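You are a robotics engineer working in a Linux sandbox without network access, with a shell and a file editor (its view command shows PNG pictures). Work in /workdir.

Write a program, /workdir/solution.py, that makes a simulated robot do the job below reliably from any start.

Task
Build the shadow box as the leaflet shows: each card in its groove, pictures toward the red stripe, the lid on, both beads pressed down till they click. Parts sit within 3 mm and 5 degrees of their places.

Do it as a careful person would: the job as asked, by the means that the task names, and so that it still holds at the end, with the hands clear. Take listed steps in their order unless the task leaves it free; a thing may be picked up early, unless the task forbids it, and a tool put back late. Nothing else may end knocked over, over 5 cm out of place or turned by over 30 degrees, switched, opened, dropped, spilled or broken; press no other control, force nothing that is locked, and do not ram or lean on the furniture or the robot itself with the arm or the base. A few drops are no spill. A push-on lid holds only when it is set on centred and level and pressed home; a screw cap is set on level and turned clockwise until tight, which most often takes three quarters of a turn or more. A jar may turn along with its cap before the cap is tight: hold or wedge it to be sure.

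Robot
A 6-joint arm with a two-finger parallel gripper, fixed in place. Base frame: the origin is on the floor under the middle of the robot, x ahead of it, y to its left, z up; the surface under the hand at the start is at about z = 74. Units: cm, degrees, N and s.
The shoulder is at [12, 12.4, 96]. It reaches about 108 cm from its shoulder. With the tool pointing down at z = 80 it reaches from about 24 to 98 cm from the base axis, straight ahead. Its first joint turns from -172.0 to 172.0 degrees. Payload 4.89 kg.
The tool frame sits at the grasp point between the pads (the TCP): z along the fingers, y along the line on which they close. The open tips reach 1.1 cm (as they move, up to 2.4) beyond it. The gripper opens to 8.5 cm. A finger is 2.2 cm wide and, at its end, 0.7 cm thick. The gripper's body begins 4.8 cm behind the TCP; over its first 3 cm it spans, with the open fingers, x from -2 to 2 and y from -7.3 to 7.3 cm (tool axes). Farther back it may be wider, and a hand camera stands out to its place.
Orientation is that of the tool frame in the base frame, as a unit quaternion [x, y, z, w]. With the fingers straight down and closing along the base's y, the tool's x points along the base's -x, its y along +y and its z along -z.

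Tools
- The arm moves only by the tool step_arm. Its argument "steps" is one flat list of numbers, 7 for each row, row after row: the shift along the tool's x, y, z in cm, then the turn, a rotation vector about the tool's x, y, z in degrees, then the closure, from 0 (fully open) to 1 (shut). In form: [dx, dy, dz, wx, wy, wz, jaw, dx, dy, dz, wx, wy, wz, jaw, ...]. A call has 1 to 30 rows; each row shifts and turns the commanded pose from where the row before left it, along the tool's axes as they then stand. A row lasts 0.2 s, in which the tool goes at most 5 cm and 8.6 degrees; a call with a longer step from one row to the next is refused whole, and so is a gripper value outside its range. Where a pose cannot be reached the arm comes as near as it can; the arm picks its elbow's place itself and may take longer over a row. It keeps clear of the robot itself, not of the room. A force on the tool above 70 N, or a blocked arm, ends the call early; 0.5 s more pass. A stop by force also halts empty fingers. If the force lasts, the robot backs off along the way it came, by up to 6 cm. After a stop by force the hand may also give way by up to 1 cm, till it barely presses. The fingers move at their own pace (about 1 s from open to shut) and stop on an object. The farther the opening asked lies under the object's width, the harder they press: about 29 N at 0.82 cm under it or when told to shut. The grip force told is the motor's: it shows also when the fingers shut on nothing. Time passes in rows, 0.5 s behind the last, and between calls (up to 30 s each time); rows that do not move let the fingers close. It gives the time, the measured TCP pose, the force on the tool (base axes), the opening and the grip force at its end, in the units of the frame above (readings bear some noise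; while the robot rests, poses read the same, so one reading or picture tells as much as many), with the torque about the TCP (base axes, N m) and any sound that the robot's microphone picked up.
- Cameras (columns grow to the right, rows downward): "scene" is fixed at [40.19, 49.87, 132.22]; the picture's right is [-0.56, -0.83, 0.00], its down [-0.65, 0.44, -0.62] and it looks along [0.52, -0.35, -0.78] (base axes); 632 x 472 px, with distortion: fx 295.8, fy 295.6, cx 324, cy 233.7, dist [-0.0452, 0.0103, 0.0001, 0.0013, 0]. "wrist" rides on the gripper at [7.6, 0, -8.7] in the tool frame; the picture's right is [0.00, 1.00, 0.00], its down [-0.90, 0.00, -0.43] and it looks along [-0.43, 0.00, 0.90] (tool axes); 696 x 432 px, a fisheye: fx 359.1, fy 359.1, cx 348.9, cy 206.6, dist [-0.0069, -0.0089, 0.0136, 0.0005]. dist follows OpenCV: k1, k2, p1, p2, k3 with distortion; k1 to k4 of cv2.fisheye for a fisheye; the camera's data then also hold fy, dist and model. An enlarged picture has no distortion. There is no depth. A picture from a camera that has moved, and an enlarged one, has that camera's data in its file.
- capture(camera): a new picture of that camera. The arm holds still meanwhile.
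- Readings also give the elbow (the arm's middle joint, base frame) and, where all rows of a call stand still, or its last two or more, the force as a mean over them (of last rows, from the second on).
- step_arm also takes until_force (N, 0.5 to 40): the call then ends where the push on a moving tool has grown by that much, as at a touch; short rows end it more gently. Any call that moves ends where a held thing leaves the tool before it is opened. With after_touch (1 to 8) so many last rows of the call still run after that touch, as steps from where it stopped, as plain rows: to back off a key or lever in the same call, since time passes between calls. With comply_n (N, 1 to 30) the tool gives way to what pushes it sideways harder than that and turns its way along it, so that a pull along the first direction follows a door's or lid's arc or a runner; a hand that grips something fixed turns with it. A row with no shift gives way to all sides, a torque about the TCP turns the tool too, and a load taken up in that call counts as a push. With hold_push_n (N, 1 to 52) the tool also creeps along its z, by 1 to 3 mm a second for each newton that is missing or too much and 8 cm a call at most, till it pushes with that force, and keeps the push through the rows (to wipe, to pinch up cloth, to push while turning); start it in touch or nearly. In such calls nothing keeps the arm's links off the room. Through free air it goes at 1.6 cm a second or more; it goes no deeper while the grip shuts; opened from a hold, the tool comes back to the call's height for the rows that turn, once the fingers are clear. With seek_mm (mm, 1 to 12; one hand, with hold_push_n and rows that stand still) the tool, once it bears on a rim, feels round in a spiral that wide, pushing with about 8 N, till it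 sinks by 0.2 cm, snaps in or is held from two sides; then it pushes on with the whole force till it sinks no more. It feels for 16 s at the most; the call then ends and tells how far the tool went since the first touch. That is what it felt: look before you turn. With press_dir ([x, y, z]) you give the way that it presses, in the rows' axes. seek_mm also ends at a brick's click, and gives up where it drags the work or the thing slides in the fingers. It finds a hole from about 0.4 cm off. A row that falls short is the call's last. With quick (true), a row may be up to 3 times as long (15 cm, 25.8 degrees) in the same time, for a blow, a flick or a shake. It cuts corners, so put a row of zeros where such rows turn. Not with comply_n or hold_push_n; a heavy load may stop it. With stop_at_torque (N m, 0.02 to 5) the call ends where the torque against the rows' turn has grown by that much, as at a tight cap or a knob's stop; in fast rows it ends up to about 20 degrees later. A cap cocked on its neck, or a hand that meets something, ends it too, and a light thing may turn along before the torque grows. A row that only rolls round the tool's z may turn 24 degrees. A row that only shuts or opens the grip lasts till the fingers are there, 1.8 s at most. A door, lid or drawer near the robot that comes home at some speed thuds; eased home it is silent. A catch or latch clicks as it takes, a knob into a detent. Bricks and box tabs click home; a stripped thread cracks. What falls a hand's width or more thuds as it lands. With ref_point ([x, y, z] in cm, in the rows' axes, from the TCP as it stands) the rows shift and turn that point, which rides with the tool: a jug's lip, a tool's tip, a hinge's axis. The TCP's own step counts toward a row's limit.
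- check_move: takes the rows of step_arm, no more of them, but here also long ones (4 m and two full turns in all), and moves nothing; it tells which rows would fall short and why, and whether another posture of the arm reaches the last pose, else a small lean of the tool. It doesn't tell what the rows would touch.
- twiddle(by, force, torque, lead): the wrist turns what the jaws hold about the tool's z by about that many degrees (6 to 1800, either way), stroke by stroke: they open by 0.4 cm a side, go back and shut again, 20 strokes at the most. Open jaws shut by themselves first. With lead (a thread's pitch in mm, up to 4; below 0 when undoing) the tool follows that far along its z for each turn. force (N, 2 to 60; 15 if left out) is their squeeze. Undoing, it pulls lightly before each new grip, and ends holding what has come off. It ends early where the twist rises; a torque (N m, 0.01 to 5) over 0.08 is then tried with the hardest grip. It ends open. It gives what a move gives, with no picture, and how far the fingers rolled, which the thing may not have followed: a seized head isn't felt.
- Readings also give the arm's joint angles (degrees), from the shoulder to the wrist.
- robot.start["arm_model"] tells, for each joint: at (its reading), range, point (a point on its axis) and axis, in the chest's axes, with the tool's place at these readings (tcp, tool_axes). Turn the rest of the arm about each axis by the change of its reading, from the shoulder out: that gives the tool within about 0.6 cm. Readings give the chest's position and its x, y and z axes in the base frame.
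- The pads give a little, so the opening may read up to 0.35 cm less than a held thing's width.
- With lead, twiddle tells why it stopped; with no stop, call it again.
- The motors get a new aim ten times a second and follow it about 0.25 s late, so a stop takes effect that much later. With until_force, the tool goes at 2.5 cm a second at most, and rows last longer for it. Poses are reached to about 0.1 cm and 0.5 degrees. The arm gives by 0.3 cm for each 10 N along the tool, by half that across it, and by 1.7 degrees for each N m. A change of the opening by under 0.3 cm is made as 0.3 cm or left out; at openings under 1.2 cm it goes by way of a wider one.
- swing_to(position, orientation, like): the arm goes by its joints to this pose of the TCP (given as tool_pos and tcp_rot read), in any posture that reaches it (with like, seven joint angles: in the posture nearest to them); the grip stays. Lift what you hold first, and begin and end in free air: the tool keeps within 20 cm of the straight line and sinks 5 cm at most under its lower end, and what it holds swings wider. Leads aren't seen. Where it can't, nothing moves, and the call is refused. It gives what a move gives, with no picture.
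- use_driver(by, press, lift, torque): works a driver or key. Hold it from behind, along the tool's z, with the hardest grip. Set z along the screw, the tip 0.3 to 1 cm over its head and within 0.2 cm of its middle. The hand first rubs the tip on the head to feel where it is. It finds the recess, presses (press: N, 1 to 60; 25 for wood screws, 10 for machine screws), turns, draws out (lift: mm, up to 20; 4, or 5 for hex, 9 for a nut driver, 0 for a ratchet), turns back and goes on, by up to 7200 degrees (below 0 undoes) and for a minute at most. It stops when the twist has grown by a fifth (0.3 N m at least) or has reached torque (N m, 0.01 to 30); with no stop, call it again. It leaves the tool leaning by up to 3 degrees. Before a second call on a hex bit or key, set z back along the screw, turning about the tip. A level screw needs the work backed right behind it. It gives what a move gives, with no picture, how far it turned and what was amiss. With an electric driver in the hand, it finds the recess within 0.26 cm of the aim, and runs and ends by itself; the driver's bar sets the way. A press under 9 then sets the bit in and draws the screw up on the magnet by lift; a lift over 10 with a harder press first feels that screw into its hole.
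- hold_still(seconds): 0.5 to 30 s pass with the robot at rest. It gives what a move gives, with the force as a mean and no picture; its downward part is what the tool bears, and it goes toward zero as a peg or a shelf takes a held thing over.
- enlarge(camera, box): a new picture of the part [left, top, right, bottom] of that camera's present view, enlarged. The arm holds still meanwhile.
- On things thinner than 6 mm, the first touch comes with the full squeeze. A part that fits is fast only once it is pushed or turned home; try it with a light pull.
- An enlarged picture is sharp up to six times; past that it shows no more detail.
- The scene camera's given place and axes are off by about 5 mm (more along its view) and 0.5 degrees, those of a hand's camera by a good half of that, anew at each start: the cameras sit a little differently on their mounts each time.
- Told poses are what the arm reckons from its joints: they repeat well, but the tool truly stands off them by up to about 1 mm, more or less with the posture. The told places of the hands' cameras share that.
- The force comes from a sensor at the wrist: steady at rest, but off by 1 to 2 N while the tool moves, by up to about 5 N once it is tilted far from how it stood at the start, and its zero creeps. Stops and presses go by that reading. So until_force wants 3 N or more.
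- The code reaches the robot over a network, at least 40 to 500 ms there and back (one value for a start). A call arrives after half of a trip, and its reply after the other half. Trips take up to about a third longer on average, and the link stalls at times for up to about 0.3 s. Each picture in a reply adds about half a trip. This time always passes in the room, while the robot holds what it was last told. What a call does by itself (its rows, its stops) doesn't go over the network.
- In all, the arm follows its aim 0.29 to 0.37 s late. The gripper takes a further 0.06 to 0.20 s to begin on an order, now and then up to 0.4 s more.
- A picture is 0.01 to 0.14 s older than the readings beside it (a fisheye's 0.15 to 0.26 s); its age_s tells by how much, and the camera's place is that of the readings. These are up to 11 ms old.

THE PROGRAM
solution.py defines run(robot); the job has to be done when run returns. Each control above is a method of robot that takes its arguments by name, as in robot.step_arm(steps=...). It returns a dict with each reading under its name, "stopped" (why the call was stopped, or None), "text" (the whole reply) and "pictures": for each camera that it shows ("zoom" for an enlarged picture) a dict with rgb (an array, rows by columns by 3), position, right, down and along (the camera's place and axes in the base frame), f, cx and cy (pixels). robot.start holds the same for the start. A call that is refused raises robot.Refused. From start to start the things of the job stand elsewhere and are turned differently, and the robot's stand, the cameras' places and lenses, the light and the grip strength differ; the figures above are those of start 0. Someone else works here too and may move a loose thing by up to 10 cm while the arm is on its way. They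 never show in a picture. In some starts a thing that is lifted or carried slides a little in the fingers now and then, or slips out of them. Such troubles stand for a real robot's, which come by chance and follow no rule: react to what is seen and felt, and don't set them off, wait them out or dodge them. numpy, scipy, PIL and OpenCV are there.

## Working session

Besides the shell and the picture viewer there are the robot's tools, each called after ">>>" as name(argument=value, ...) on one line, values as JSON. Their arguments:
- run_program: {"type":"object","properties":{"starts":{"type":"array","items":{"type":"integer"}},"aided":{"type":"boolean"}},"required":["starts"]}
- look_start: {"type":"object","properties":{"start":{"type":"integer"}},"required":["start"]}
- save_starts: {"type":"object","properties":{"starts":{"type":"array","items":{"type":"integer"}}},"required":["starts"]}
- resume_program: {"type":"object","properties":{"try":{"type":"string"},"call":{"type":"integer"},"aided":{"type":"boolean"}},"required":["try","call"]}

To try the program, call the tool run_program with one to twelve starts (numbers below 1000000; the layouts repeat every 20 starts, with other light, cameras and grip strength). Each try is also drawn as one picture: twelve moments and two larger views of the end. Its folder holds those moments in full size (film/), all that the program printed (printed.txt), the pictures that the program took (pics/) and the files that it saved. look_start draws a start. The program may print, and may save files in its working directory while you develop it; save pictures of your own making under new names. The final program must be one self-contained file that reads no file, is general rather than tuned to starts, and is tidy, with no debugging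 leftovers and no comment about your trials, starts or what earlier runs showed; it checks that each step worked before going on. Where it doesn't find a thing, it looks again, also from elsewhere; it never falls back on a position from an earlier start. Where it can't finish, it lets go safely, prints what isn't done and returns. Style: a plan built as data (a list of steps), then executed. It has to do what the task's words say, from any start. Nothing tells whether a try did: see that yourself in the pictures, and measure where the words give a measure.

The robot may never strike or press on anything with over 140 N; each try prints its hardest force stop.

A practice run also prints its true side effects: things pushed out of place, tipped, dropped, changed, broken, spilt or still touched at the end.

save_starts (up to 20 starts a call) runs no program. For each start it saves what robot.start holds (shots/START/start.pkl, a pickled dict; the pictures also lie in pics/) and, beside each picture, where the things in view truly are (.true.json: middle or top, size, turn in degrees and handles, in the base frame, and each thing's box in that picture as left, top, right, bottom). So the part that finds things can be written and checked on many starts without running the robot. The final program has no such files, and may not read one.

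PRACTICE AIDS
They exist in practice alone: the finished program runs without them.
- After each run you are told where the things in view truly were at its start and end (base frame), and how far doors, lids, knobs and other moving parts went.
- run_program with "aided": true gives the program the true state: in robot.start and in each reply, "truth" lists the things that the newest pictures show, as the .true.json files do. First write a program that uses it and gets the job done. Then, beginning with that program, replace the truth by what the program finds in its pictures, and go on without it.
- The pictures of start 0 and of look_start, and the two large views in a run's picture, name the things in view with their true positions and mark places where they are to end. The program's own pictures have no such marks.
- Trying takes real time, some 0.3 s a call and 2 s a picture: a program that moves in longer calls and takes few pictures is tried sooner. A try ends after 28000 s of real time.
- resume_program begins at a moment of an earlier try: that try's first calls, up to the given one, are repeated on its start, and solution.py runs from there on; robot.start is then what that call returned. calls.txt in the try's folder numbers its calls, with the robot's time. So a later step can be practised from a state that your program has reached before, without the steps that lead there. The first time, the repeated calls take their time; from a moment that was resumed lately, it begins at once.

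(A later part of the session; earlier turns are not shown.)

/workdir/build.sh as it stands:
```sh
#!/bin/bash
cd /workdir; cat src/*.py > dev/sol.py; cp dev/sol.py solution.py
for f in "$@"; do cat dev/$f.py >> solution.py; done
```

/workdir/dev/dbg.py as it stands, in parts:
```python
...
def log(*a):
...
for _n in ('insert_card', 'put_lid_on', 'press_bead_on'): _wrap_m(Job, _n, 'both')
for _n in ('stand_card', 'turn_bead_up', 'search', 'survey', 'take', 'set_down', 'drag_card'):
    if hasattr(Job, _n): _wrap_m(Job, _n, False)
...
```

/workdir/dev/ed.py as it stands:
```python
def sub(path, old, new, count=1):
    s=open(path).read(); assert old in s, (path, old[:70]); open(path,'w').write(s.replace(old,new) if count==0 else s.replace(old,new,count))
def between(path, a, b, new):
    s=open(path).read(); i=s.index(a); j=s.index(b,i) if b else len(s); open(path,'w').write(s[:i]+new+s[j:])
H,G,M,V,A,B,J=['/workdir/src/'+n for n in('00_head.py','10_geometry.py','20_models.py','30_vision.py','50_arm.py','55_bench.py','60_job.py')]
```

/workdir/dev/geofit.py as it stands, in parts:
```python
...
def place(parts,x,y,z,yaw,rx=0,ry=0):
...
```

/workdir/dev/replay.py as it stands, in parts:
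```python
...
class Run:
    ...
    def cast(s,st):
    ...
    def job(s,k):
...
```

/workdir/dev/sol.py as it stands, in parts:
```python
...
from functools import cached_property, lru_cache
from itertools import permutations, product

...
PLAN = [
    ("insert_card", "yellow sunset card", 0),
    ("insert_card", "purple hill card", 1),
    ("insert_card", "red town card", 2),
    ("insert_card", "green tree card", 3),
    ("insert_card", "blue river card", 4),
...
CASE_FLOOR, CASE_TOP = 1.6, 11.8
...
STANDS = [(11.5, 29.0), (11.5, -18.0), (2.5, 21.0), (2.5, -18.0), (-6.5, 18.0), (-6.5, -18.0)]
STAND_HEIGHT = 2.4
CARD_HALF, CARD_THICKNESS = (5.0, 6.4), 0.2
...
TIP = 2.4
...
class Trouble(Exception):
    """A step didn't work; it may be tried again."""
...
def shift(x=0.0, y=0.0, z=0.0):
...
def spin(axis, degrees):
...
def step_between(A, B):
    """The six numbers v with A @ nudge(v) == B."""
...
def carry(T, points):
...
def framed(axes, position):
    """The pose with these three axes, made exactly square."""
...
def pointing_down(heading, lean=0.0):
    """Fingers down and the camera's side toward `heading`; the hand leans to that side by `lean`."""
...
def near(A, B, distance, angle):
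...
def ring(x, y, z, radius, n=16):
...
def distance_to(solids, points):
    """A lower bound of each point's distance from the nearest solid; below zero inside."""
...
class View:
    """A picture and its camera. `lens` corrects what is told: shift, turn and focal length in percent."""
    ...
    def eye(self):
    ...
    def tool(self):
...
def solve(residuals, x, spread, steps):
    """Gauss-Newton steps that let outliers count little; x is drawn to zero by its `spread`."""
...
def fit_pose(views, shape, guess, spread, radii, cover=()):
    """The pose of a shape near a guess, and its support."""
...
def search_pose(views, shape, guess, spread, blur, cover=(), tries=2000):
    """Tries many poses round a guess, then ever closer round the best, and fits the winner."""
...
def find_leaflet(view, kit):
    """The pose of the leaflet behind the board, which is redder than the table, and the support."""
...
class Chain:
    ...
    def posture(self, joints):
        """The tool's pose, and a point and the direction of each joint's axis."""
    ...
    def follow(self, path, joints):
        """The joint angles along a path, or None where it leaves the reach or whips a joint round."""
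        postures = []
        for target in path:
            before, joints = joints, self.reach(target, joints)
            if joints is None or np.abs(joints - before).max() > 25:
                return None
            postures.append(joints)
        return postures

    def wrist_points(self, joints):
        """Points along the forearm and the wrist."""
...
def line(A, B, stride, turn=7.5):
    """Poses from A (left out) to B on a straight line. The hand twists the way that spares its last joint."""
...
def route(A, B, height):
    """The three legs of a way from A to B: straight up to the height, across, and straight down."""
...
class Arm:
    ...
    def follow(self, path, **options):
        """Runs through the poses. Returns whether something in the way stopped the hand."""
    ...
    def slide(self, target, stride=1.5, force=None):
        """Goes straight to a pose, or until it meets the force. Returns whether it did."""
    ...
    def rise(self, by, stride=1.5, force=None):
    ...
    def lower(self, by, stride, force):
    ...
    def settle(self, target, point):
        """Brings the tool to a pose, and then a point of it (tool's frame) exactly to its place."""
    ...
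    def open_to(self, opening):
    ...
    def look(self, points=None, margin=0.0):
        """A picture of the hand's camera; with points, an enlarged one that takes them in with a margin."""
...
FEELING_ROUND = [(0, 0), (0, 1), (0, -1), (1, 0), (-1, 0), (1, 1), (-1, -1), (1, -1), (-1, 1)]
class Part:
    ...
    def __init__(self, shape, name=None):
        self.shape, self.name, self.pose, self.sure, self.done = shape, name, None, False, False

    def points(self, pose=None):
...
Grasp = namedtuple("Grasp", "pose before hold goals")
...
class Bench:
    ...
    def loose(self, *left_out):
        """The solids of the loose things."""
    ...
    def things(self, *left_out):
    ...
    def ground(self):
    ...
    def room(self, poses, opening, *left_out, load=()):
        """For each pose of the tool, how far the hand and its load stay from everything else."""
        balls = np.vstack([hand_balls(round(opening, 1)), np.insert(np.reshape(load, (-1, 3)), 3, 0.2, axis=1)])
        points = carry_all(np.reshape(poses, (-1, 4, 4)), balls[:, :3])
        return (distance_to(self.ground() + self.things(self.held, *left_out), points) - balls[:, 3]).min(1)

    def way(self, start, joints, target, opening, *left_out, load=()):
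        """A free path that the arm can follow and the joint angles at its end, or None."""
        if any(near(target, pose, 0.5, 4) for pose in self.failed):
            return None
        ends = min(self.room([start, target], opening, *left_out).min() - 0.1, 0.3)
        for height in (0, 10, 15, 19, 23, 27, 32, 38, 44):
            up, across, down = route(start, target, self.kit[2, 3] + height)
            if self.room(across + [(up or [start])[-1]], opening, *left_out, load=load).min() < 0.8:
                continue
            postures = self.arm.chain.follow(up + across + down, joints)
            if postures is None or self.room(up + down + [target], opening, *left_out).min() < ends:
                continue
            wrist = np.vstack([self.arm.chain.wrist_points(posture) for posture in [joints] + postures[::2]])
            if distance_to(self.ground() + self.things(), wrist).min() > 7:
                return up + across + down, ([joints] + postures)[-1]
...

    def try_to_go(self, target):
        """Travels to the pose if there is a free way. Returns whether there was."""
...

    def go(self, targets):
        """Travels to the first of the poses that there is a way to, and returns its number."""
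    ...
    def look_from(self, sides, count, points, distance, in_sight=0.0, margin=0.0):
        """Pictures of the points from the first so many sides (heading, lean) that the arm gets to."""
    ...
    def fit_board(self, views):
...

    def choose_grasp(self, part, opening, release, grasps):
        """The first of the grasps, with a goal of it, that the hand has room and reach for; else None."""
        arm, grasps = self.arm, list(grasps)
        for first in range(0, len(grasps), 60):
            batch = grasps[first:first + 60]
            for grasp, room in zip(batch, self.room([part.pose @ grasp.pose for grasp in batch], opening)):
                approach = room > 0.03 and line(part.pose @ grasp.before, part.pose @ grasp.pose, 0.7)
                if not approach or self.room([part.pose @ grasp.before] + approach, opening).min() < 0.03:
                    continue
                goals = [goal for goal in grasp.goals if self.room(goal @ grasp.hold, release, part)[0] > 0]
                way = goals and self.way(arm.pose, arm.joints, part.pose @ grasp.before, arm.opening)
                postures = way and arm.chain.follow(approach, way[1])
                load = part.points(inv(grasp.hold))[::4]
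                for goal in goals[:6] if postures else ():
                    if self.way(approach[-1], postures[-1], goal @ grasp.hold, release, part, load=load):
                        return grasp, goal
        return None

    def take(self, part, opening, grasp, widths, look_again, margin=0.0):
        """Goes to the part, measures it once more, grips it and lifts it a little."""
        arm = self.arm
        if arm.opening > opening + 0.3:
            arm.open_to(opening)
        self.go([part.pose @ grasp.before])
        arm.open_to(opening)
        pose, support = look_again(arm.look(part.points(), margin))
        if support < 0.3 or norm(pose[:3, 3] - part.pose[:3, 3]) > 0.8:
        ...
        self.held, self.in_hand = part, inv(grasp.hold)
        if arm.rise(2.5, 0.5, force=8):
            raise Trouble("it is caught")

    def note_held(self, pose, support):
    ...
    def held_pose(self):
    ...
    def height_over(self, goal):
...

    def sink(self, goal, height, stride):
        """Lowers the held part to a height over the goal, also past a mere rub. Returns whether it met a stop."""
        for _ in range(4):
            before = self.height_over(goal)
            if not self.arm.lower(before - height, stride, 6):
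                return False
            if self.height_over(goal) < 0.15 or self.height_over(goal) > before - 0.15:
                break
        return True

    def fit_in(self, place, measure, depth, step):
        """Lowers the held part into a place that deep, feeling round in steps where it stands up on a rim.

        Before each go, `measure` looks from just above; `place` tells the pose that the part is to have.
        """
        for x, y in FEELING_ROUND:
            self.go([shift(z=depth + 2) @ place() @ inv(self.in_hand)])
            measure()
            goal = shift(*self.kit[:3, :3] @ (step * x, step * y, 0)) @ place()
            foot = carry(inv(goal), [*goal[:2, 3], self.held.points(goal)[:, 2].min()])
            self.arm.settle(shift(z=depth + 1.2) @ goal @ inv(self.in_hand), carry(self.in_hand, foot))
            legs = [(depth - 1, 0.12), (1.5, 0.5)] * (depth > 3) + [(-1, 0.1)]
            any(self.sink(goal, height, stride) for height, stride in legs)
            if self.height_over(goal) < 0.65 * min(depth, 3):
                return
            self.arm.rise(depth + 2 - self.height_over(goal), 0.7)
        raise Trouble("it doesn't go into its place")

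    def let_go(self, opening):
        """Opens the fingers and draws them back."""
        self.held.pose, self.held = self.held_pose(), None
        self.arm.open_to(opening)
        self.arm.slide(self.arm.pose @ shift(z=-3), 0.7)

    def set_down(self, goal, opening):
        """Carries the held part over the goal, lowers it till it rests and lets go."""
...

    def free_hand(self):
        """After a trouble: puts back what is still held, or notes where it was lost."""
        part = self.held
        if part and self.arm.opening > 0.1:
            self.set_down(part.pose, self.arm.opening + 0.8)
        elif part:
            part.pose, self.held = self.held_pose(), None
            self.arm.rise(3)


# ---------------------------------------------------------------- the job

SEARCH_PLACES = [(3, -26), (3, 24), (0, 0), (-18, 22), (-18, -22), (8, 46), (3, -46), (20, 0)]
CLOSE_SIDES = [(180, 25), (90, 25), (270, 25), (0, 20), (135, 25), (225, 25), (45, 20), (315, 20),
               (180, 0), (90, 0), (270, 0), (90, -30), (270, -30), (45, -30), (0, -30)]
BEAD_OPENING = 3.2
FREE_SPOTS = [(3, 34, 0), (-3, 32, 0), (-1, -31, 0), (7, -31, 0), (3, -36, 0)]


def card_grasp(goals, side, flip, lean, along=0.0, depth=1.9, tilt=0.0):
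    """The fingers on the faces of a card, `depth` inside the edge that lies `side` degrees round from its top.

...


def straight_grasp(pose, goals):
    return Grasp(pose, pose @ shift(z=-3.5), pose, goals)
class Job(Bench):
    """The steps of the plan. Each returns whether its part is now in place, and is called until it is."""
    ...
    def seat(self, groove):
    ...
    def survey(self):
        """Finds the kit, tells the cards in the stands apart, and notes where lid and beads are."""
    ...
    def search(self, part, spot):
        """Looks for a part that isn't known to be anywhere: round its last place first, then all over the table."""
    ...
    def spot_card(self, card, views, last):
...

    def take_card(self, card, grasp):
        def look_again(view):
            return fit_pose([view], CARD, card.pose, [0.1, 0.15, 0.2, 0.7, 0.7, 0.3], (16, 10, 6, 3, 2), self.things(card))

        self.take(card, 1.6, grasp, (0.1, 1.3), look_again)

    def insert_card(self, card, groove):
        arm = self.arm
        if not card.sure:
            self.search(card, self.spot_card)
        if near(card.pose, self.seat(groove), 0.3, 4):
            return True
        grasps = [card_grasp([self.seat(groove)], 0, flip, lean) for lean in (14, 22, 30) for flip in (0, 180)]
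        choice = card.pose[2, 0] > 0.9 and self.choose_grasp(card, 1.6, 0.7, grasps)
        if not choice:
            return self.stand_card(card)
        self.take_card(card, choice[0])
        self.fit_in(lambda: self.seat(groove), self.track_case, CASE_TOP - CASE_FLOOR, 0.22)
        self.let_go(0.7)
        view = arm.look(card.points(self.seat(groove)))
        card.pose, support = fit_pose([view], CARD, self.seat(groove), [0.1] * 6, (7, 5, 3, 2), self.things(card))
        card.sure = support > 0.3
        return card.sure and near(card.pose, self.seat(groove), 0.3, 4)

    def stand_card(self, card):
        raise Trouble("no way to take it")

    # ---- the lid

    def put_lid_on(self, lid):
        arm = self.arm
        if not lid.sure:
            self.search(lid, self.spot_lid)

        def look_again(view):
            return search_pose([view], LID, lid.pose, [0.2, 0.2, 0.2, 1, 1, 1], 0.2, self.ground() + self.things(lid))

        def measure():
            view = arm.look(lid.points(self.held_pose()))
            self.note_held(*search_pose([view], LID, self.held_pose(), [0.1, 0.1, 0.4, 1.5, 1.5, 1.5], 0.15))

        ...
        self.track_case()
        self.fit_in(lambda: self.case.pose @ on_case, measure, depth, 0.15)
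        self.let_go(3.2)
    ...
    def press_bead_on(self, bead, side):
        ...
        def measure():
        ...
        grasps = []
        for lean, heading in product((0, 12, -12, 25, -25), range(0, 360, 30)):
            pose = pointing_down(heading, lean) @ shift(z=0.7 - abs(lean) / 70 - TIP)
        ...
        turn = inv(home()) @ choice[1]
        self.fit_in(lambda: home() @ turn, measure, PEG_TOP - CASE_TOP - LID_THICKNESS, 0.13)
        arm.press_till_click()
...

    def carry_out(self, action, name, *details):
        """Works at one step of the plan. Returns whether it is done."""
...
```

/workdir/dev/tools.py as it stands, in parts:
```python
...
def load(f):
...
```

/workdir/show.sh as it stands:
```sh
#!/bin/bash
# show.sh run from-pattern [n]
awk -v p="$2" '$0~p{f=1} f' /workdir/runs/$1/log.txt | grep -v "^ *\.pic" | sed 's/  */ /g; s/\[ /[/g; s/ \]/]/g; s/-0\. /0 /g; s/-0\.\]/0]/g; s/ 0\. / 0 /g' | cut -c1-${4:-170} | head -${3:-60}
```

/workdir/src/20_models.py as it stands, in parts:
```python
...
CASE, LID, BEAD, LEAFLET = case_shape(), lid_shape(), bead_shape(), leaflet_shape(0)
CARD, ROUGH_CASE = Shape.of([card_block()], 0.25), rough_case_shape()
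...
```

View /tmp/a.png

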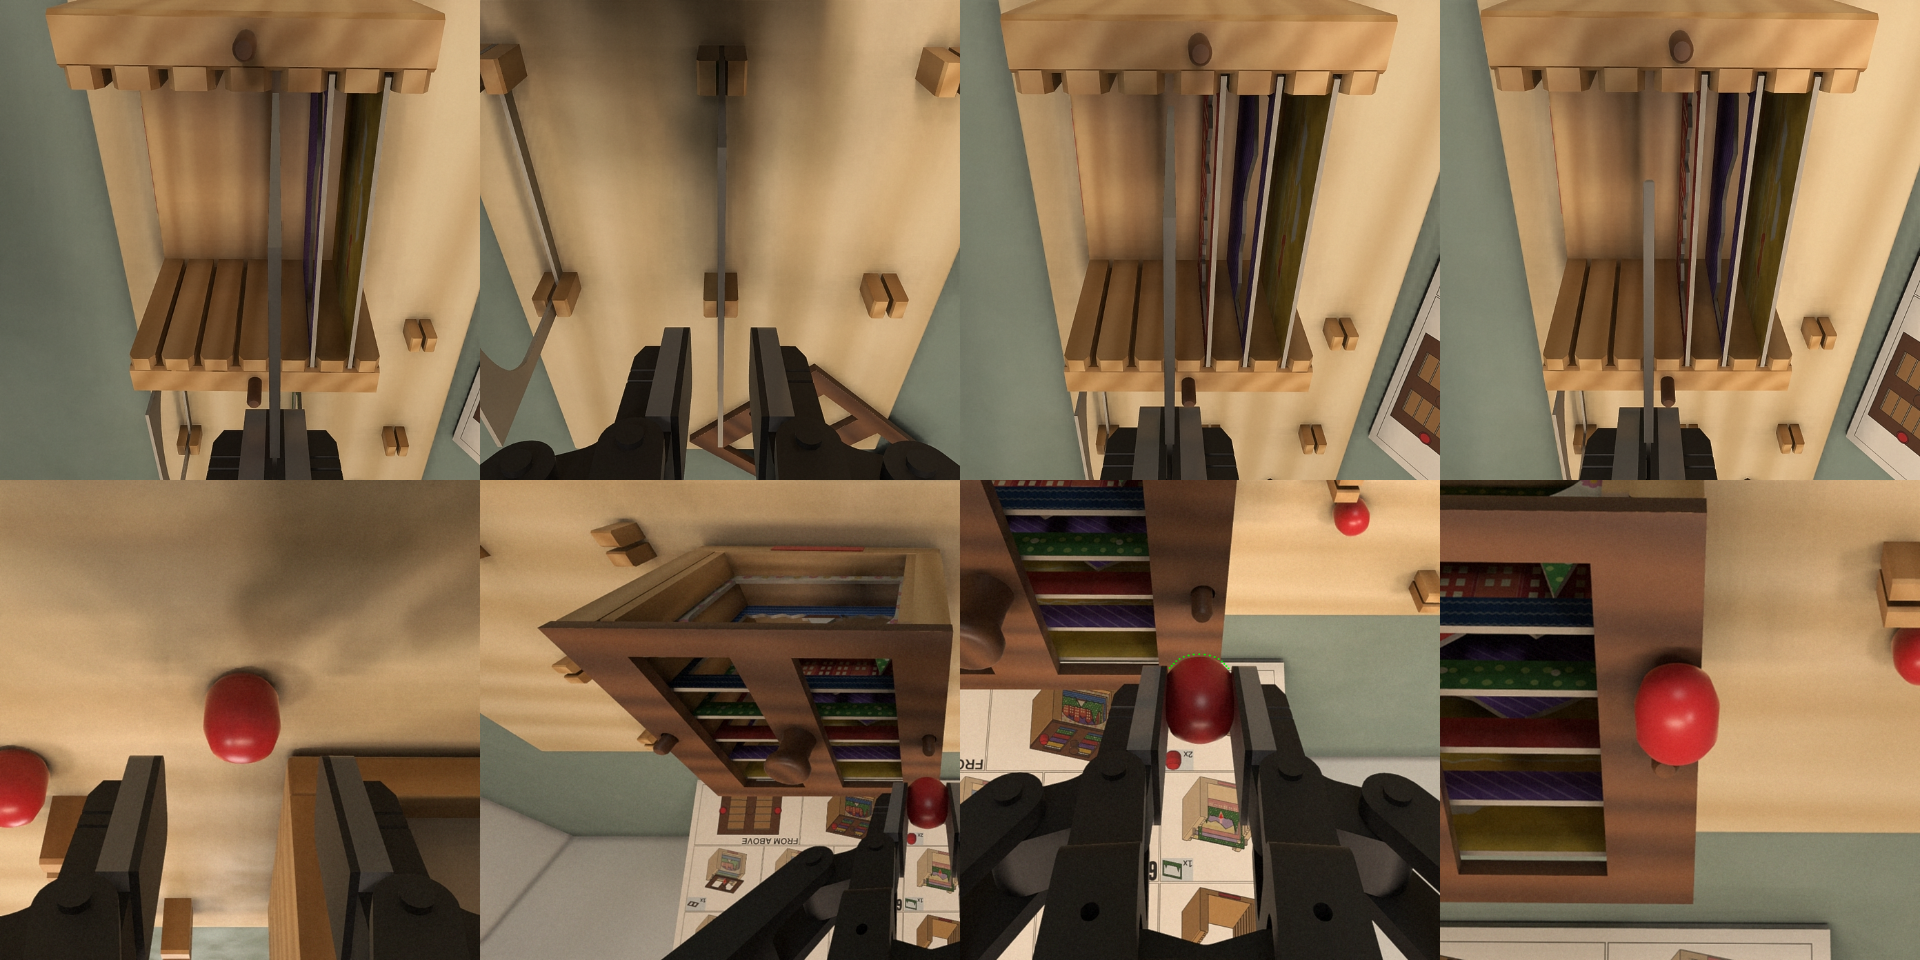

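```bash
cd /workdir && tail -4 runs/017_start0/calls.txt | cut -c1-300; grep -h "touch" runs/017_start{6,8,13,17}/log.txt | grep "w 1\.[89]" | awk -F'<' '{print $2}' | cut -c1-24 | tr '\n' ' '; cd dev; cat > t_tmp.py <<'EOF'
from replay import *
R=Run('017_start0'); n=len(R.state); j=R.job(n)
ch=j.arm.chain; print(ch.limits)
T=R.state[-1]['tool']; print(T)
st=pickle.load(open('/workdir/shots/0/start.pkl','rb')); q=np.array(st['joint angles'])[ch.used]
T0=framed(Rotation.from_quat(st['tcp_rot']).as_matrix().T,st['tool_pos'])
for k in range(n-4,n+1):
    qq=q
    for P in line(T0,R.state[k-1]['tool'],2):
        for _ in range(8):
            T,points,axes=ch.posture(qq); error=(step_between(T,P).reshape(2,3)@T[:3,:3].T).ravel()
            J=np.vstack([np.radians(np.cross(axes,T[:3,3]-points)).T,axes.T]); qq=qq+np.linalg.solve(J.T@J+1e-3*np.eye(6),J.T@error)
    print(k,qq,np.linalg.svd(J,compute_uv=False)[-1], j.room(R.state[k-1]['tool'],8.5), distance_to(j.ground()+j.things(),ch.wrist_points(qq)).min())
EOF
python t_tmp.py
```

```text
325 576.1 s enlarge
326 581.8 s step_arm
327 582.9 s hold_still
328 583.0 s enlarge
[ 0.04  7.36 13.43] r[   [-0.15 -7.13 14.36] r[   [-0.15 -7.13 14.36] r[   [-0.09 -6.98 14.34] r[ - [-0.09 -6.98 14.34] r[ - [-0.06 -7.31 14.21] r[   [-0.04 -7.3  13.53] r[   [ 0.1   7.31 13.53] r[ - [-3.03 31.94  1.26] r[ 0 [-0.02 -7.26 13.63] r[ - [-0.01 -7.27 13.63] r[ - [-0.08  7.33 14.34] r[   [-0.09  7.32 14.34] r[   [-0.09  7.39 14.34] r[   [-0.1   7.4  14.34] r[   [-0.1   7.17 14.33] r[   [-0.1   7.17 14.33] r[   [ 0.1   7.22 13.45] r[   [ -0.95 -30.98   0.94] r [ -1.1  -30.98   1.18] r [ 0.   -7.41 13.35] r[   [ 0.05  7.43 13.49] r[ - [  3.03 -35.95   1.35] r [-0.05 -7.18 14.11] r[   [-0.09 -7.19 13.44] r[   [[-170.  170.]
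 [ -95.  112.]
 [   2.  164.]
 [ -66.  273.]
 [-170.  170.]
 [-175.  175.]]
[[ -0.    -1.    -0.    58.  ]
 [ -0.9    0.     0.43 -15.49]
 [ -0.43   0.    -0.9   92.98]
 [  0.     0.     0.     1.  ]]
50 [  5.07   4.57 104.43 111.19  64.69 -84.25] 0.359544666582627 [12.7] 27.005268586279684
51 [ 31.6   13.02 121.94 161.03 105.44  27.78] 0.33930626316929247 [2.79] 15.463957983618457
52 [-35.99  -7.23 140.48 154.03  75.24 -33.48] 0.273632773646579 [14.02] 23.021861759407237
53 [ -4.1   12.77 113.05 127.89 115.    85.13] 0.3323990253375192 [6.49] 17.316323322888152
54 [ -39.76   17.2   101.5   101.9    70.89 -132.42] 0.3663988288090821 [4.3] 6.568860996720005
```

```bash
cd /workdir && cat > /tmp/e.py <<'EOF'
from ed import *
# ---- bench
sub(B,'''self.shape, self.name, self.pose, self.sure, self.done = shape, name, None, False, False
''','''self.shape, self.name, self.pose = shape, name, None
        self.sure, self.done, self.misfits = False, False, 0
''')
sub(B,'3, 0.2, axis=1)])','3, 0.8, axis=1)])')
between(B,'    def way(self','    def try_to_go','''    def wrist_room(self, postures):
        wrist = np.vstack([self.arm.chain.wrist_points(posture) for posture in postures])
        return distance_to(self.ground() + self.things(self.held), wrist).min()

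    def way(self, start, joints, target, opening, *left_out, load=()):
        """A free path that the arm can follow and the joint angles at its end, or None."""
        if any(near(target, pose, 0.5, 4) for pose in self.failed):
            return None
        ends = min(self.room([start, target], opening, *left_out).min() - 0.1, 0.3)
        routes = (route(start, target, self.kit[2, 3] + height) for height in (0, 10, 15, 19, 23, 27, 32, 38, 44))
        free = (up + across + down for up, across, down in routes
                if self.room(across + [(up or [start])[-1]], opening, *left_out, load=load).min() > 0.8
                and self.room(up + down + [target], opening, *left_out).min() > ends)
        for path in islice(free, 3):
            postures = self.arm.chain.follow([start] + path, joints)
            if postures and self.wrist_room(postures[::-2]) > min(7, self.wrist_room([joints]) - 0.5):
                return path, postures[-1]
        return None

''')
sub(H,'import permutations, product','import islice, permutations, product')
sub(A,'''            if joints is None or np.abs(joints - before).max() > 25:
                return None
''','''            if joints is None or np.abs(joints - before).max() > 25:
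                return None
''')
between(B,'    def choose_grasp','    def take(self','''    def choose_grasp(self, part, opening, release, grasps):
        """The first of the grasps, with a goal of it, that the hand has room and reach for; else None."""
        arm, grasps = self.arm, list(grasps)
        for first in range(0, len(grasps), 60):
            batch = grasps[first:first + 60]
            for grasp, room in zip(batch, self.room([part.pose @ grasp.pose for grasp in batch], opening, part)):
                before = part.pose @ grasp.before
                approach = room > 0.03 and line(before, part.pose @ grasp.pose, 0.7)
                if not approach or self.room([before] + approach, opening, part).min() < 0.03:
                    continue
                goals = [goal for goal in grasp.goals if self.room(goal @ grasp.hold, release, part)[0] > 0]
                way = goals and self.way(arm.pose, arm.joints, before, opening)
                postures = way and arm.chain.follow(approach, way[1])
                load = part.points(inv(grasp.hold))[::4]
                for goal in goals[:6] if postures else ():
                    if self.way(approach[-1], postures[-1], goal @ grasp.hold, release, part, load=load):
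                        return grasp, goal
        return None

''')
sub(B,'''        if arm.opening > opening + 0.3:
            arm.open_to(opening)
        self.go([part.pose @ grasp.before])
        arm.open_to(opening)
''','''        arm.open_to(opening)
        self.go([part.pose @ grasp.before])
''')
sub(B,'''        if arm.rise(2.5, 0.5, force=8):
            raise Trouble("it is caught")
''','''        if arm.rise(2.5, 0.5, force=8) and arm.rise(1.5, 0.5, force=8):
            self.failed.append(pose @ grasp.before)
            arm.slide(pose @ grasp.pose, 0.5, force=25)
            self.let_go(opening)
            raise Trouble("it is caught")
''')
between(B,'    def sink(self','    def let_go','''    def sink(self, goal, height, stride):
        """Lowers the held part to a height over the goal, also past a mere rub. Returns whether it met a stop."""
        for _ in range(4):
            before = self.height_over(goal)
            if self.arm.opening < 0.1:
                raise Trouble("it slipped out of the fingers")
            if not self.arm.lower(before - height, stride, 4.5):
                return False
            if self.height_over(goal) < 0.15 or self.height_over(goal) > before - 0.15:
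                break
        return True

    def fit_in(self, place, measure, depth, step, goes):
        """Lowers the held part into a place that deep, feeling round in steps where it stands up on a rim.

        Before each go, `measure` looks from just above; `place` tells the pose that the part is to have.
        """
        for x, y in FEELING_ROUND[:goes + 2 * self.held.misfits]:
            self.go([shift(z=depth + 2.4) @ place() @ inv(self.in_hand)])
            measure()
            goal = shift(*self.kit[:3, :3] @ (step * x, step * y, 0)) @ place()
            foot = carry(inv(goal), [*goal[:2, 3], self.held.points(goal)[:, 2].min()])
            self.arm.settle(shift(z=depth + 1.6) @ goal @ inv(self.in_hand), carry(self.in_hand, foot))
            legs = [(depth - 1, 0.12), (1.5, 0.5)] * (depth > 3) + [(-1, 0.1)]
            any(self.sink(goal, height, stride) for height, stride in legs)
            if self.height_over(goal) < min(depth - 0.5, 2.5):
                return
            self.arm.rise(depth + 2.4 - self.height_over(goal), 0.7)
        self.held.misfits += 1
        raise Trouble("it doesn't go into its place")

''')
s=open(B).read(); s=s[:s.index('    def free_hand')].rstrip()+'\n'; open(B,'w').write(s)
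# ---- job
between(J,'def card_grasp','def straight_grasp','''def card_grasp(goals, side, flip, lean, along=0.0, tilt=0.0, depth=1.9):
    """The fingers on the faces of a card, `depth` inside the edge that lies `side` degrees round from its top.

    The hand leans in the card's plane by `lean`. To get under a lying card it is turned about the edge by `tilt`.
    """
    edge = spin("z", side) @ shift(CARD_HALF[side % 180 // 90], along)
    hand = shift(-depth) @ spin("y", 90) @ pointing_down(90 + flip, lean) @ shift(z=-TIP)
    pose = edge @ spin("y", -tilt) @ shift(z=np.sign(tilt) * (CARD_OPENING / 2 - 0.12)) @ hand
    return Grasp(pose, shift(*(depth + 1.5) * edge[:3, 0]) @ pose, edge @ hand, goals)


def turn_of(pose):
    """How many quarter turns a card is from standing upright; 3 if it doesn't stand on an edge."""
    return 3 if np.abs(pose[2, :2]).max() < 0.98 else 1 - int(round(pose[2, 0]))


''')
sub(J,'BEAD_OPENING = 3.2\n','''CARD_OPENING, BEAD_OPENING = 1.8, 3.2
BITES = [(0, 1.9), (0, 1.2), (20, 1.5), (35, 1.3), (20, 0.9), (35, 0.85), (50, 1.0), (35, 0.55)]
''')
between(J,'    def take_card','    # ---- the lid','''    def take_card(self, card, grasp):
        def look_again(view):
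            spread = [0.1, 0.15, 0.2, 0.7, 0.7, 0.3]
            return fit_pose([view], CARD, card.pose, spread, (16, 10, 6, 3, 2), self.things(card))

        self.take(card, CARD_OPENING, grasp, (0.1, 1.5), look_again)

    def insert_card(self, card, groove):
        if not card.sure:
            self.search(card, self.spot_card)
        if near(card.pose, self.seat(groove), 0.3, 4):
            return True
        grasps = [card_grasp([self.seat(groove)], 0, flip, lean) for lean in (14, 22, 30) for flip in (0, 180)]
        choice = turn_of(card.pose) == 0 and self.choose_grasp(card, CARD_OPENING, 0.7, grasps)
        if not choice:
            return self.stand_card(card)
        self.take_card(card, choice[0])
        self.fit_in(lambda: self.seat(groove), self.track_case, CASE_TOP - CASE_FLOOR, 0.22, 1)
        self.let_go(0.7)
        view = self.arm.look(card.points(self.seat(groove)))
        card.pose, support = fit_pose([view], CARD, self.seat(groove), [0.1] * 6, (7, 5, 3, 2), self.things(card))
        card.sure = support > 0.3
        return card.sure and near(card.pose, self.seat(groove), 0.3, 4)

    def card_rests(self, card):
        """The poses in which the card can stand in the free stands, the most upright and the nearest first."""
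        turns = [(0, 0), (90, 2.5), (90, -2.5), (270, 2.5), (270, -2.5), (180, 0)]
        rests = [self.kit @ shift(x, y + aside, CARD_HALF[turn % 180 // 90]) @ spin("z", facing) @ spin("y", -90)
                 @ spin("z", turn) for (x, y), facing, (turn, aside) in product(STANDS, (0, 180), turns)]
        rests = [rest for rest in rests if distance_to(self.loose(card), card.points(rest)).min() > 1]
        return sorted(rests, key=lambda rest: (turn_of(rest), norm((rest - card.pose)[:3, 3])))

    def card_grasps(self, card):
        """The grasps by which the card can be stood up better than it is, the surest first."""
        rests = np.array(self.card_rests(card))
        turns, ranked = np.array([turn_of(rest) for rest in rests]), []
        for side, flip, lean, along in product((0, 90, 180, 270), (0, 180), (0, 25, -25, 45, -45), (0, 2, -2, 4, -4)):
            from_above = (rests @ card_grasp(None, side, flip, lean).hold)[:, 2, 2] < -0.6
            turn = turns[from_above].min()
            goals = list(rests[from_above & (turns == turn)])
            for (rank, (tilt, depth)), sign in product(enumerate(BITES), (1, -1)):
                if turn < max(turn_of(card.pose), 1) and (tilt or sign > 0):
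                    grasp = card_grasp(goals, side, flip, lean, along, sign * tilt, depth)
                    ranked.append((rank + 1.5 * turn + abs(lean) / 30 + abs(along) / 4, grasp))
        return [grasp for _, grasp in sorted(ranked, key=lambda entry: entry[0])]

    def stand_card(self, card):
        """Takes a card by whichever edge the fingers get round, and stands it in a stand."""
        views = self.look_from(CLOSE_SIDES, 3, card.points(), 30, in_sight=0.5, margin=3)
        self.fit_board(views)
        card.pose, support = search_pose(views, CARD, card.pose, [0.2, 0.2, 0.2, 1, 1, 1], 0.15, self.things(card))
        if support < 0.35:
            raise Trouble("it isn't where it was")
        choice = self.choose_grasp(card, CARD_OPENING, CARD_OPENING, self.card_grasps(card))
        if not choice:
            return self.drag_card(card)
        self.take_card(card, choice[0])
        card.pose = choice[1]
        self.put_card_in_stand(card)
        return False

    def put_card_in_stand(self, card):
        """Stands the held card in the best stand that the hand gets to."""
        rests = [rest for rest in self.card_rests(card) if (rest @ inv(self.in_hand))[2, 2] < -0.6
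                 and self.room(rest @ inv(self.in_hand), CARD_OPENING)[0] > 0]
        rest = rests[self.go([shift(z=STAND_HEIGHT + 2.4) @ rest @ inv(self.in_hand) for rest in rests])]
        on_board, jaws = inv(self.kit) @ rest, ring(*rest[:2, 3], self.kit[2, 3], 8)[:, 0]
        self.fit_in(lambda: self.kit @ on_board, lambda: self.fit_board([self.arm.look(jaws)]), STAND_HEIGHT, 0.15, 5)
        self.let_go(CARD_OPENING)
        card.pose, card.sure = self.kit @ on_board, False

    def drag_card(self, card):
        raise Trouble("there is no way to take it")

''')
sub(J,'measure, depth, 0.15)','measure, depth, 0.15, 5)')
sub(J,'LID_THICKNESS, 0.13)','LID_THICKNESS, 0.13, 5)')
sub(J,'product((0, 12, -12, 25, -25), range(0, 360, 30))','product((0, 12, -12), range(0, 360, 30))')
sub(J,'''    def carry_out(self''','''    def free_hand(self):
        """After a trouble: puts down what is still held, or notes where it was lost."""
        arm, part = self.arm, self.held
        if not part:
            return
        arm.open_to(0)
        try:
            if arm.opening < 0.1:
                arm.rise(3, force=8)
            elif part.shape is CARD:
                self.put_card_in_stand(part)
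            else:
                self.set_down(part.pose, arm.opening + 0.8)
        finally:
            if self.held and arm.opening > 0.1:
                arm.lower(30, 0.5, 4)
                self.let_go(arm.opening + 0.8)
            elif self.held:
                part.pose, self.held = self.held_pose(), None

    def carry_out(self''')
EOF
PYTHONPATH=dev:$PYTHONPATH python /tmp/e.py && cat > dev/drops.py <<'EOF'

# ======== forced drops with real recovery (test only)
_rng = [None]; _dropped = set()
_fit_in = Job.fit_in
def _drop_fit(job, place, measure, depth, step, goes):
    part, arm = job.held, job.arm
    kind = 'card' if part.shape is CARD else 'lid' if part.shape is LID else 'bead'
    if id(part) in _dropped or kind not in DROP_KINDS or depth == STAND_HEIGHT: return _fit_in(job, place, measure, depth, step, goes)
    _dropped.add(id(part))
    rng = _rng[0] = _rng[0] or np.random.default_rng(int(abs(arm.robot.start['pictures']['scene']['position'][0]) * 1e5) % 100000 + SEED)
    target = shift(z=depth + 2.4) @ place() @ inv(job.in_hand)
    path = job.way(arm.pose, arm.joints, target, arm.opening, load=part.points(job.in_hand)[::4])[0]
    n = int(rng.integers(min(3, len(path)), len(path) + 1)); op = 1 - (arm.opening + 1.1) / 8.5
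    rows = [[*step_between(A, B), 1.0 if i < n - 2 else op] for i, (A, B) in enumerate(zip([arm.pose] + path, path[:n + 3]))]
    for i in range(0, len(rows), 30): arm.reading = arm.robot.step_arm(steps=np.ravel(rows[i:i + 30]).tolist())
    log('DROP', part, n, len(path), job.held_pose())
    arm.open_to(arm.opening + 0.3); arm.rise(4)
    raise Trouble('forced drop')
Job.fit_in = _drop_fit
def _run(robot):
    job = Job(robot); job.survey()
    for step in PLAN:
        if (step[0] != 'insert_card' and DROP_KINDS == ('card',)): break
        ok = job.carry_out(*step); log('RESULT', step[1], ok)
DROP_KINDS, SEED = ('card',), 0
EOF
sed -i "s/'set_down', 'drag_card'/'set_down', 'drag_card', 'put_card_in_stand'/" dev/dbg.py; ./build.sh dbg drops && cd dev && cat > t_tmp.py <<'EOF'
from replay import *
import sys,re,sol
for name in sys.argv[1:]:
    R=Run(name); n=len(R.state); j=R.job(n)
    card=j.parts[re.search(r'DROP (.*? card)',open(R.dir+'/printed.txt').read()).group(1)]
    last,card.pose=card.pose,None; j.parts["leaflet"].pose=find_leaflet(View(load(R.files[1]),8.5,cast=R.cast(R.state[2])),R.state[2]["kit"])[0]
    views=[R.view(k) for k in range(n-3,n+1)]
    j.fit_board(views); ok=j.spot_card(card,views,last)
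    st=j.arm.robot.start; j.arm.reading=dict(st,gripper_width=8.5)
    t0=time.time(); gs=j.card_grasps(card); t1=time.time()
    c=j.choose_grasp(card,CARD_OPENING,CARD_OPENING,gs)
    K=inv(j.kit)@card.pose; print(name,K[:3,3],'x',K[:3,0],'z',K[:3,2],len(gs),f'{t1-t0:.0f}s {time.time()-t1:.0f}s')
    if c: print('   #',[i for i,g in enumerate(gs) if g is c[0]],'tip',carry(c[0].hold,(0,0,TIP)),'toolz',(K@c[0].pose)[:3,2],'in card',c[0].pose[:3,2],'goal',(inv(j.kit)@c[1])[:3,3],turn_of(c[1]))
EOF
(python t_tmp.py 016_start{12,6,8} > /tmp/o1 2>&1 &  python t_tmp.py 016_start{9,11} > /tmp/o2 2>&1; wait); cat /tmp/o1 /tmp/o2 | cut -c1-200
```

```text
016_start12 [ -1.9  -18.18   4.31] x [-0.92 -0.    0.4 ] z [-0.4   0.   -0.92] 2800 1s 0s
   # [168] tip [ 2.  -4.5  0. ] toolz [ 0.39  0.91 -0.17] in card [-0.42  0.91 -0.  ] goal [  2.5 -20.5   6.4] 1
016_start6 [-8.09 14.5   0.15] x [-0.99 -0.13  0.  ] z [-0.   -0.01 -1.  ] 2800 1s 1s
   # [697] tip [4.15 0.   0.  ] toolz [ 0.81  0.1  -0.57] in card [-0.82 -0.    0.57] goal [-6.5 18.   5. ] 0
016_start8 [ -1.35 -17.72   5.07] x [-0.24 -0.97  0.02] z [-0.75  0.17 -0.64] 2800 1s 0s
   # [53] tip [3.5 0.  0. ] toolz [-0.03  0.97 -0.23] in card [-0.94 -0.    0.34] goal [  2.5 -18.    5. ] 0
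016_start9 [ 13.42 -15.1    1.73] x [ 0.9   0.41 -0.14] z [ 0.24 -0.19  0.95] 2800 1s 2s
   # [1018] tip [2.  5.1 0. ] toolz [-0.23 -0.74 -0.64] in card [-0.42 -0.74 -0.52] goal [ 11.5 -15.5   6.4] 1
016_start11 [ -1.89 -18.14   4.4 ] x [-0.91 -0.    0.41] z [-0.41 -0.   -0.91] 2800 1s 1s
   # [168] tip [ 2.  -4.5  0. ] toolz [ 0.38  0.91 -0.17] in card [-0.42  0.91 -0.  ] goal [  2.5 -20.5   6.4] 1
```

```bash
cd /workdir && ./build.sh dbg drops && python -c "import ast;ast.parse(open('solution.py').read());print('ok')" && grep -c "def put_card_in_stand\|def card_grasps\|def free_hand" solution.py && ls runs | tail -3
```

```text
ok
3
017_start17
017_start6
017_start8
```

>>> run_program(starts=[2,6,9,10], aided=true)

```text
start 2: the program ran to its end; ended at 1441 s after 642 calls; force stops 0; side effects: none; picture: runs/018_start2/film.png
truly, at the start (base frame, cm): yellow sunset card middle [71.5, 57.0, 80.1], turned -90.0 degrees; purple hill card middle [71.5, 10.0, 80.1], turned -90.0 degrees; red town card middle [62.5, 49.0, 80.1], turned -90.0 degrees; green tree card middle [62.5, 10.0, 80.1], turned -90.0 degrees; blue river card middle [53.5, 46.0, 80.1], turned -90.0 degrees; cream arch card middle [53.5, 10.0, 80.1], turned -90.0 degrees; slotted lid middle [71.1, -8.5, 76.6], turned 157.0 degrees; red end bead middle [44.0, 38.1, 74.9], turned 87.0 degrees; red end bead middle [70.7, 44.4, 76.1], turned 163.0 degrees
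truly, at the end (base frame, cm): yellow sunset card middle [64.8, 28.0, 81.7], turned -90.0 degrees; purple hill card middle [62.8, 28.0, 81.7], turned -90.0 degrees; red town card middle [60.9, 28.0, 81.7], turned -90.0 degrees; green tree card middle [59.0, 28.1, 81.7], turned -90.0 degrees; blue river card middle [57.1, 28.0, 81.7], turned -90.0 degrees; cream arch card middle [55.3, 27.9, 81.7], turned -90.0 degrees; slotted lid middle [71.1, -8.5, 76.6], turned 157.0 degrees; red end bead middle [44.0, 38.1, 74.9], turned 87.0 degrees; red end bead middle [70.7, 44.4, 76.1], turned 163.0 degrees; grooved case middle [60.0, 28.0, 81.8], turned -90.0 degrees; shadow box project board middle [63.0, 28.0, 75.7], turned -90.0 degrees; shadow box leaflet middle [90.6, 35.9, 87.3], turned -86.0 degrees
yellow sunset card: forced drop
purple hill card: forced drop
purple hill card: there is no way to take it
purple hill card: it isn't where it was
red town card: forced drop
red town card: it doesn't go into its place
red town card: it doesn't go into its place
green tree card: forced drop
blue river card: forced drop
cream arch card: forced drop

start 6: the program ran to its end; ended at 3786 s after 1699 calls; force stops 0; side effects: none; picture: runs/018_start6/film.png
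truly, at the start (base frame, cm): yellow sunset card middle [66.5, 52.0, 80.1], turned -90.0 degrees; purple hill card middle [66.5, 5.0, 80.1], turned -90.0 degrees; red town card middle [57.5, 44.0, 80.1], turned -90.0 degrees; green tree card middle [57.5, 5.0, 80.1], turned -90.0 degrees; blue river card middle [48.5, 41.0, 80.1], turned -90.0 degrees; cream arch card middle [48.5, 5.0, 80.1], turned -90.0 degrees; slotted lid middle [57.1, -11.1, 76.6], turned -17.0 degrees; red end bead middle [63.2, 37.3, 76.1], turned -140.0 degrees; red end bead middle [52.4, 47.4, 76.1], turned 151.0 degrees; grooved case middle [55.0, 23.0, 81.8], turned -90.0 degrees; shadow box project board middle [58.0, 23.0, 75.7], turned -90.0 degrees; shadow box leaflet middle [85.1, 28.7, 87.3], turned -87.0 degrees
truly, at the end (base frame, cm): yellow sunset card middle [67.0, 51.8, 80.3], turned 90.0 degrees; purple hill card middle [56.2, 22.8, 81.7], turned -90.0 degrees; red town card middle [71.7, 53.3, 75.2], turned -152.0 degrees; green tree card middle [54.3, 22.9, 81.7], turned -91.0 degrees; blue river card middle [52.4, 23.0, 81.7], turned -90.0 degrees; cream arch card middle [48.7, 4.8, 80.1], turned -91.0 degrees; slotted lid middle [57.2, -11.2, 76.6], turned -17.0 degrees; red end bead middle [65.5, 37.9, 76.1], turned -146.0 degrees; red end bead middle [52.9, 47.3, 76.1], turned 150.0 degrees; grooved case middle [55.3, 22.9, 81.8], turned -91.0 degrees; shadow box project board middle [58.3, 22.9, 75.7], turned -90.0 degrees; shadow box leaflet middle [85.1, 28.7, 87.3], turned -87.0 degrees
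yellow sunset card: forced drop
yellow sunset card: it is caught
yellow sunset card: it is caught
yellow sunset card: it is caught
yellow sunset card: it doesn't go into its place
yellow sunset card: it doesn't go into its place
yellow sunset card: it doesn't go into its place
purple hill card: forced drop
purple hill card: it doesn't go into its place
purple hill card: it slipped out of the fingers
purple hill card: the fingers missed it
purple hill card: there is no way to take it
purple hill card: there is no way to take it
purple hill card: there is no way to take it
purple hill card: there is no way to take it
red town card: it isn't where it was
red town card: it isn't where it was
red town card: forced drop
green tree card: forced drop
green tree card: it isn't where it was
green tree card: there is no way to take it
green tree card: there is no way to take it
green tree card: there is no way to take it
green tree card: there is no way to take it
green tree card: it isn't where it was
green tree card: it isn't where it was
blue river card: forced drop
cream arch card: it slipped out of the fingers

start 9: the program ran to its end; ended at 2312 s after 876 calls; force stops 0; side effects: none; picture: runs/018_start9/film.png
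truly, at the start (base frame, cm): yellow sunset card middle [87.3, -20.9, 80.1], turned -135.0 degrees; purple hill card middle [54.1, -54.1, 80.1], turned -135.0 degrees; red town card middle [75.3, -20.2, 80.1], turned -135.0 degrees; green tree card middle [47.7, -47.7, 80.1], turned -135.0 degrees; blue river card middle [66.8, -15.9, 80.1], turned -135.0 degrees; cream arch card middle [41.4, -41.4, 80.1], turned -135.0 degrees; slotted lid middle [38.0, -61.0, 76.6], turned -45.0 degrees; red end bead middle [83.7, -14.7, 76.1], turned 123.0 degrees; red end bead middle [59.9, -18.9, 76.1], turned -19.0 degrees; grooved case middle [58.7, -33.2, 81.8], turned -135.0 degrees; shadow box project board middle [60.8, -35.4, 75.7], turned -135.0 degrees
truly, at the end (base frame, cm): yellow sunset card middle [62.0, -36.8, 81.7], turned -135.0 degrees; purple hill card middle [60.7, -35.4, 81.7], turned -135.0 degrees; red town card middle [59.3, -34.0, 81.7], turned -135.0 degrees; green tree card middle [57.9, -32.7, 81.7], turned -135.0 degrees; blue river card middle [56.6, -31.3, 81.7], turned -135.0 degrees; cream arch card middle [55.3, -29.9, 81.7], turned -135.0 degrees; slotted lid middle [38.0, -61.0, 76.6], turned -45.0 degrees; red end bead middle [59.9, -18.9, 76.1], turned -19.0 degrees; grooved case middle [58.7, -33.3, 81.8], turned -135.0 degrees; shadow box project board middle [60.8, -35.4, 75.7], turned -135.0 degrees; shadow box leaflet middle [72.5, -62.7, 87.3], turned -140.0 degrees
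yellow sunset card: forced drop
purple hill card: forced drop
purple hill card: it isn't where it was
red town card: forced drop
red town card: there is no way to take it
red town card: it isn't where it was
red town card: it isn't where it was
red town card: it isn't where it was
red town card: the fingers missed it
red town card: there is no way to take it
red town card: there is no way to take it
green tree card: forced drop
blue river card: forced drop
cream arch card: forced drop

start 10: the program ran to its end; ended at 2768 s after 1056 calls; force stops 0; side effects: none; picture: runs/018_start10/film.png
truly, at the start (base frame, cm): yellow sunset card middle [66.5, 62.0, 80.1], turned -90.0 degrees; purple hill card middle [66.5, 15.0, 80.1], turned -90.0 degrees; red town card middle [57.5, 54.0, 80.1], turned -90.0 degrees; green tree card middle [57.5, 15.0, 80.1], turned -90.0 degrees; blue river card middle [48.5, 51.0, 80.1], turned -90.0 degrees; cream arch card middle [48.5, 15.0, 80.1], turned -90.0 degrees; slotted lid middle [63.1, -7.3, 76.6], turned -97.0 degrees; red end bead middle [53.0, 44.3, 76.1], turned -63.0 degrees; grooved case middle [55.0, 33.0, 81.8], turned -90.0 degrees; shadow box project board middle [58.0, 33.0, 75.7], turned -90.0 degrees
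truly, at the end (base frame, cm): yellow sunset card middle [59.6, 33.0, 81.7], turned -91.0 degrees; purple hill card middle [57.7, 33.0, 81.7], turned -91.0 degrees; red town card middle [55.7, 33.0, 81.7], turned -91.0 degrees; green tree card middle [53.8, 33.1, 81.7], turned -90.0 degrees; blue river card middle [51.9, 33.1, 81.7], turned -91.0 degrees; cream arch card middle [50.1, 33.1, 81.7], turned -90.0 degrees; slotted lid middle [62.9, -7.3, 76.6], turned -97.0 degrees; red end bead middle [69.2, 59.6, 76.1], turned -103.0 degrees; red end bead middle [52.9, 44.3, 76.1], turned -63.0 degrees; grooved case middle [54.8, 33.0, 81.8], turned -91.0 degrees; shadow box project board middle [57.9, 33.0, 75.7], turned -90.0 degrees; shadow box leaflet middle [86.9, 42.9, 87.3], turned -89.0 degrees
yellow sunset card: forced drop
purple hill card: forced drop
red town card: forced drop
green tree card: forced drop
green tree card: it doesn't go into its place
green tree card: it doesn't go into its place
green tree card: it doesn't go into its place
blue river card: forced drop
blue river card: the fingers missed it
blue river card: it isn't where it was
blue river card: it isn't where it was
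blue river card: it isn't where it was
blue river card: there is no way to take it
blue river card: it isn't where it was
blue river card: it isn't where it was
cream arch card: forced drop
```

```bash
cd /workdir && cat > brief.sh <<'EOF'
#!/bin/bash
# brief.sh run from-pattern [n]
./show.sh $1 "$2" 5000 200 | grep -E "DROP|=truth|choose_grasp|TROUBLE|<spot|RESULT|>drag|>put_card|>take|Traceback|Error|left the" | grep -v "in tool.*\] 0$" | sed 's/ card//; s/\[call \([0-9]*\)[^]]*\]/@\1/; s/ line [0-9]*//; s/^ *//' | cut -c1-${4:-150} | head -${3:-60}
EOF
chmod +x brief.sh; ./brief.sh 018_start2 'DROP purple' 52
```

```text
DROP purple hill 11 17 <[4.03 -2.57 21.61] r[-0.2 -90.1 -0.1]>
!!TROUBLE forced drop @110
=truth purple hill [7.8 -14.22 4.57] -96.00 27
<spot_card False None 40s
<spot_card True <[22.37 8.57 5.32] r[-139. -5. -108.7]> 32s
<choose_grasp None
>drag_card purple hill @146
!!TROUBLE there is no way to take it @146
<spot_card False None 47s
<spot_card False None 34s
<spot_card True <[22.75 -7.06 4.58] r[-3.6 98.6 1.8]> 38s
!!TROUBLE it isn't where it was @191
<spot_card True <[7.93 -14.1 4.59] r[-6.2 -116.9 -4.2]> 12s
<choose_grasp (G[5.58 0 -1.04]z[-0.94 0 0.34]x[0 1. 0], <[11.5 -18. 5.] r[0 -90. 0.]>)
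>take purple hill @212
>put_card_in_stand purple hill @223
=truth purple hill [11.49 -18.02 9.67] -90.00 0 in tool [0.01 -0.07 6.01]
<spot_card True <[11.52 -17.98 5.07] r[0 -90. -0.1]> 11s
<choose_grasp (G[5.43 0.58 0.]z[-0.97 -0.24 0]x[-0.24 0.97 0], <[3. -0.05 6.6] r[0 -90. 0]>)
>take purple hill @246
=truth purple hill [3.03 -0.23 19.37] -90.00 0 in tool [0.75 -0.04 5.46]
=truth purple hill [3.03 -0.13 6.67] -90.00 0
RESULT purple hill True
<choose_grasp (G[5.43 0.58 0.]z[-0.97 -0.24 0]x[-0.24 0.97 0], <[1.08 -0.02 6.6] r[-0.1 -90. -0.1]>)
>take red town @270
DROP red town 6 18 <[2.46 18.42 21.64] r[-0.1 -90.2 -0.6]>
!!TROUBLE forced drop @284
<spot_card True <[2.55 20.92 5.] r[0. -90. 0.]> 32s
<choose_grasp (G[5.43 0.58 0.]z[-0.97 -0.24 0]x[-0.24 0.97 0], <[0.89 -0.06 6.6] r[0 -90. 0]>)
>take red town @299
=truth red town car [0.94 -0.36 19.27] -90.00 1 in tool [0.55 0 5.55]
!!TROUBLE it doesn't go into its place @320
>put_card_in_stand red town @321
=truth red town car [2.55 20.63 9.67] -90.00 0 in tool [0.55 0.02 5.57]
=truth red town car [2.52 20.49 5.07] -90.00 0
<spot_card True <[2.55 20.6 5.02] r[-0.1 -90.1 -0.1]> 27s
<choose_grasp (G[5.43 0.58 0.]z[-0.97 -0.24 0]x[-0.24 0.97 0], <[0.88 -0.06 6.6] r[0 -90. 0]>)
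>take red town @346
=truth red town car [0.74 -0.36 19.17] -90.00 4 in tool [0.52 -0.04 5.56]
=truth red town car [0.84 -0.56 19.17] -90.00 4 in tool [0.43 -0.03 5.56]
!!TROUBLE it doesn't go into its place @386
>put_card_in_stand red town @387
=truth red town car [2.56 20.53 9.67] -90.00 4 in tool [0.43 0 5.62]
=truth red town car [2.52 20.12 5.07] -90.00 0
<spot_card True <[2.52 20.21 5.04] r[-0.1 -90. -0.2]> 16s
<choose_grasp (G[5.43 0.58 0.]z[-0.97 -0.24 0]x[-0.24 0.97 0], <[0.89 -0.08 6.6] r[0 -90. 0]>)
>take red town @412
=truth red town car [1.04 -0.17 19.27] -90.00 0 in tool [0.67 -0.01 5.4]
=truth red town car [0.94 -0.16 6.67] -90.00 0
RESULT red town True
<choose_grasp (G[5.43 0.58 0.]z[-0.97 -0.24 0]x[-0.24 0.97 0], <[-1.03 -0.09 6.6] r[0 -90. 0]>)
>take green tree @437
```

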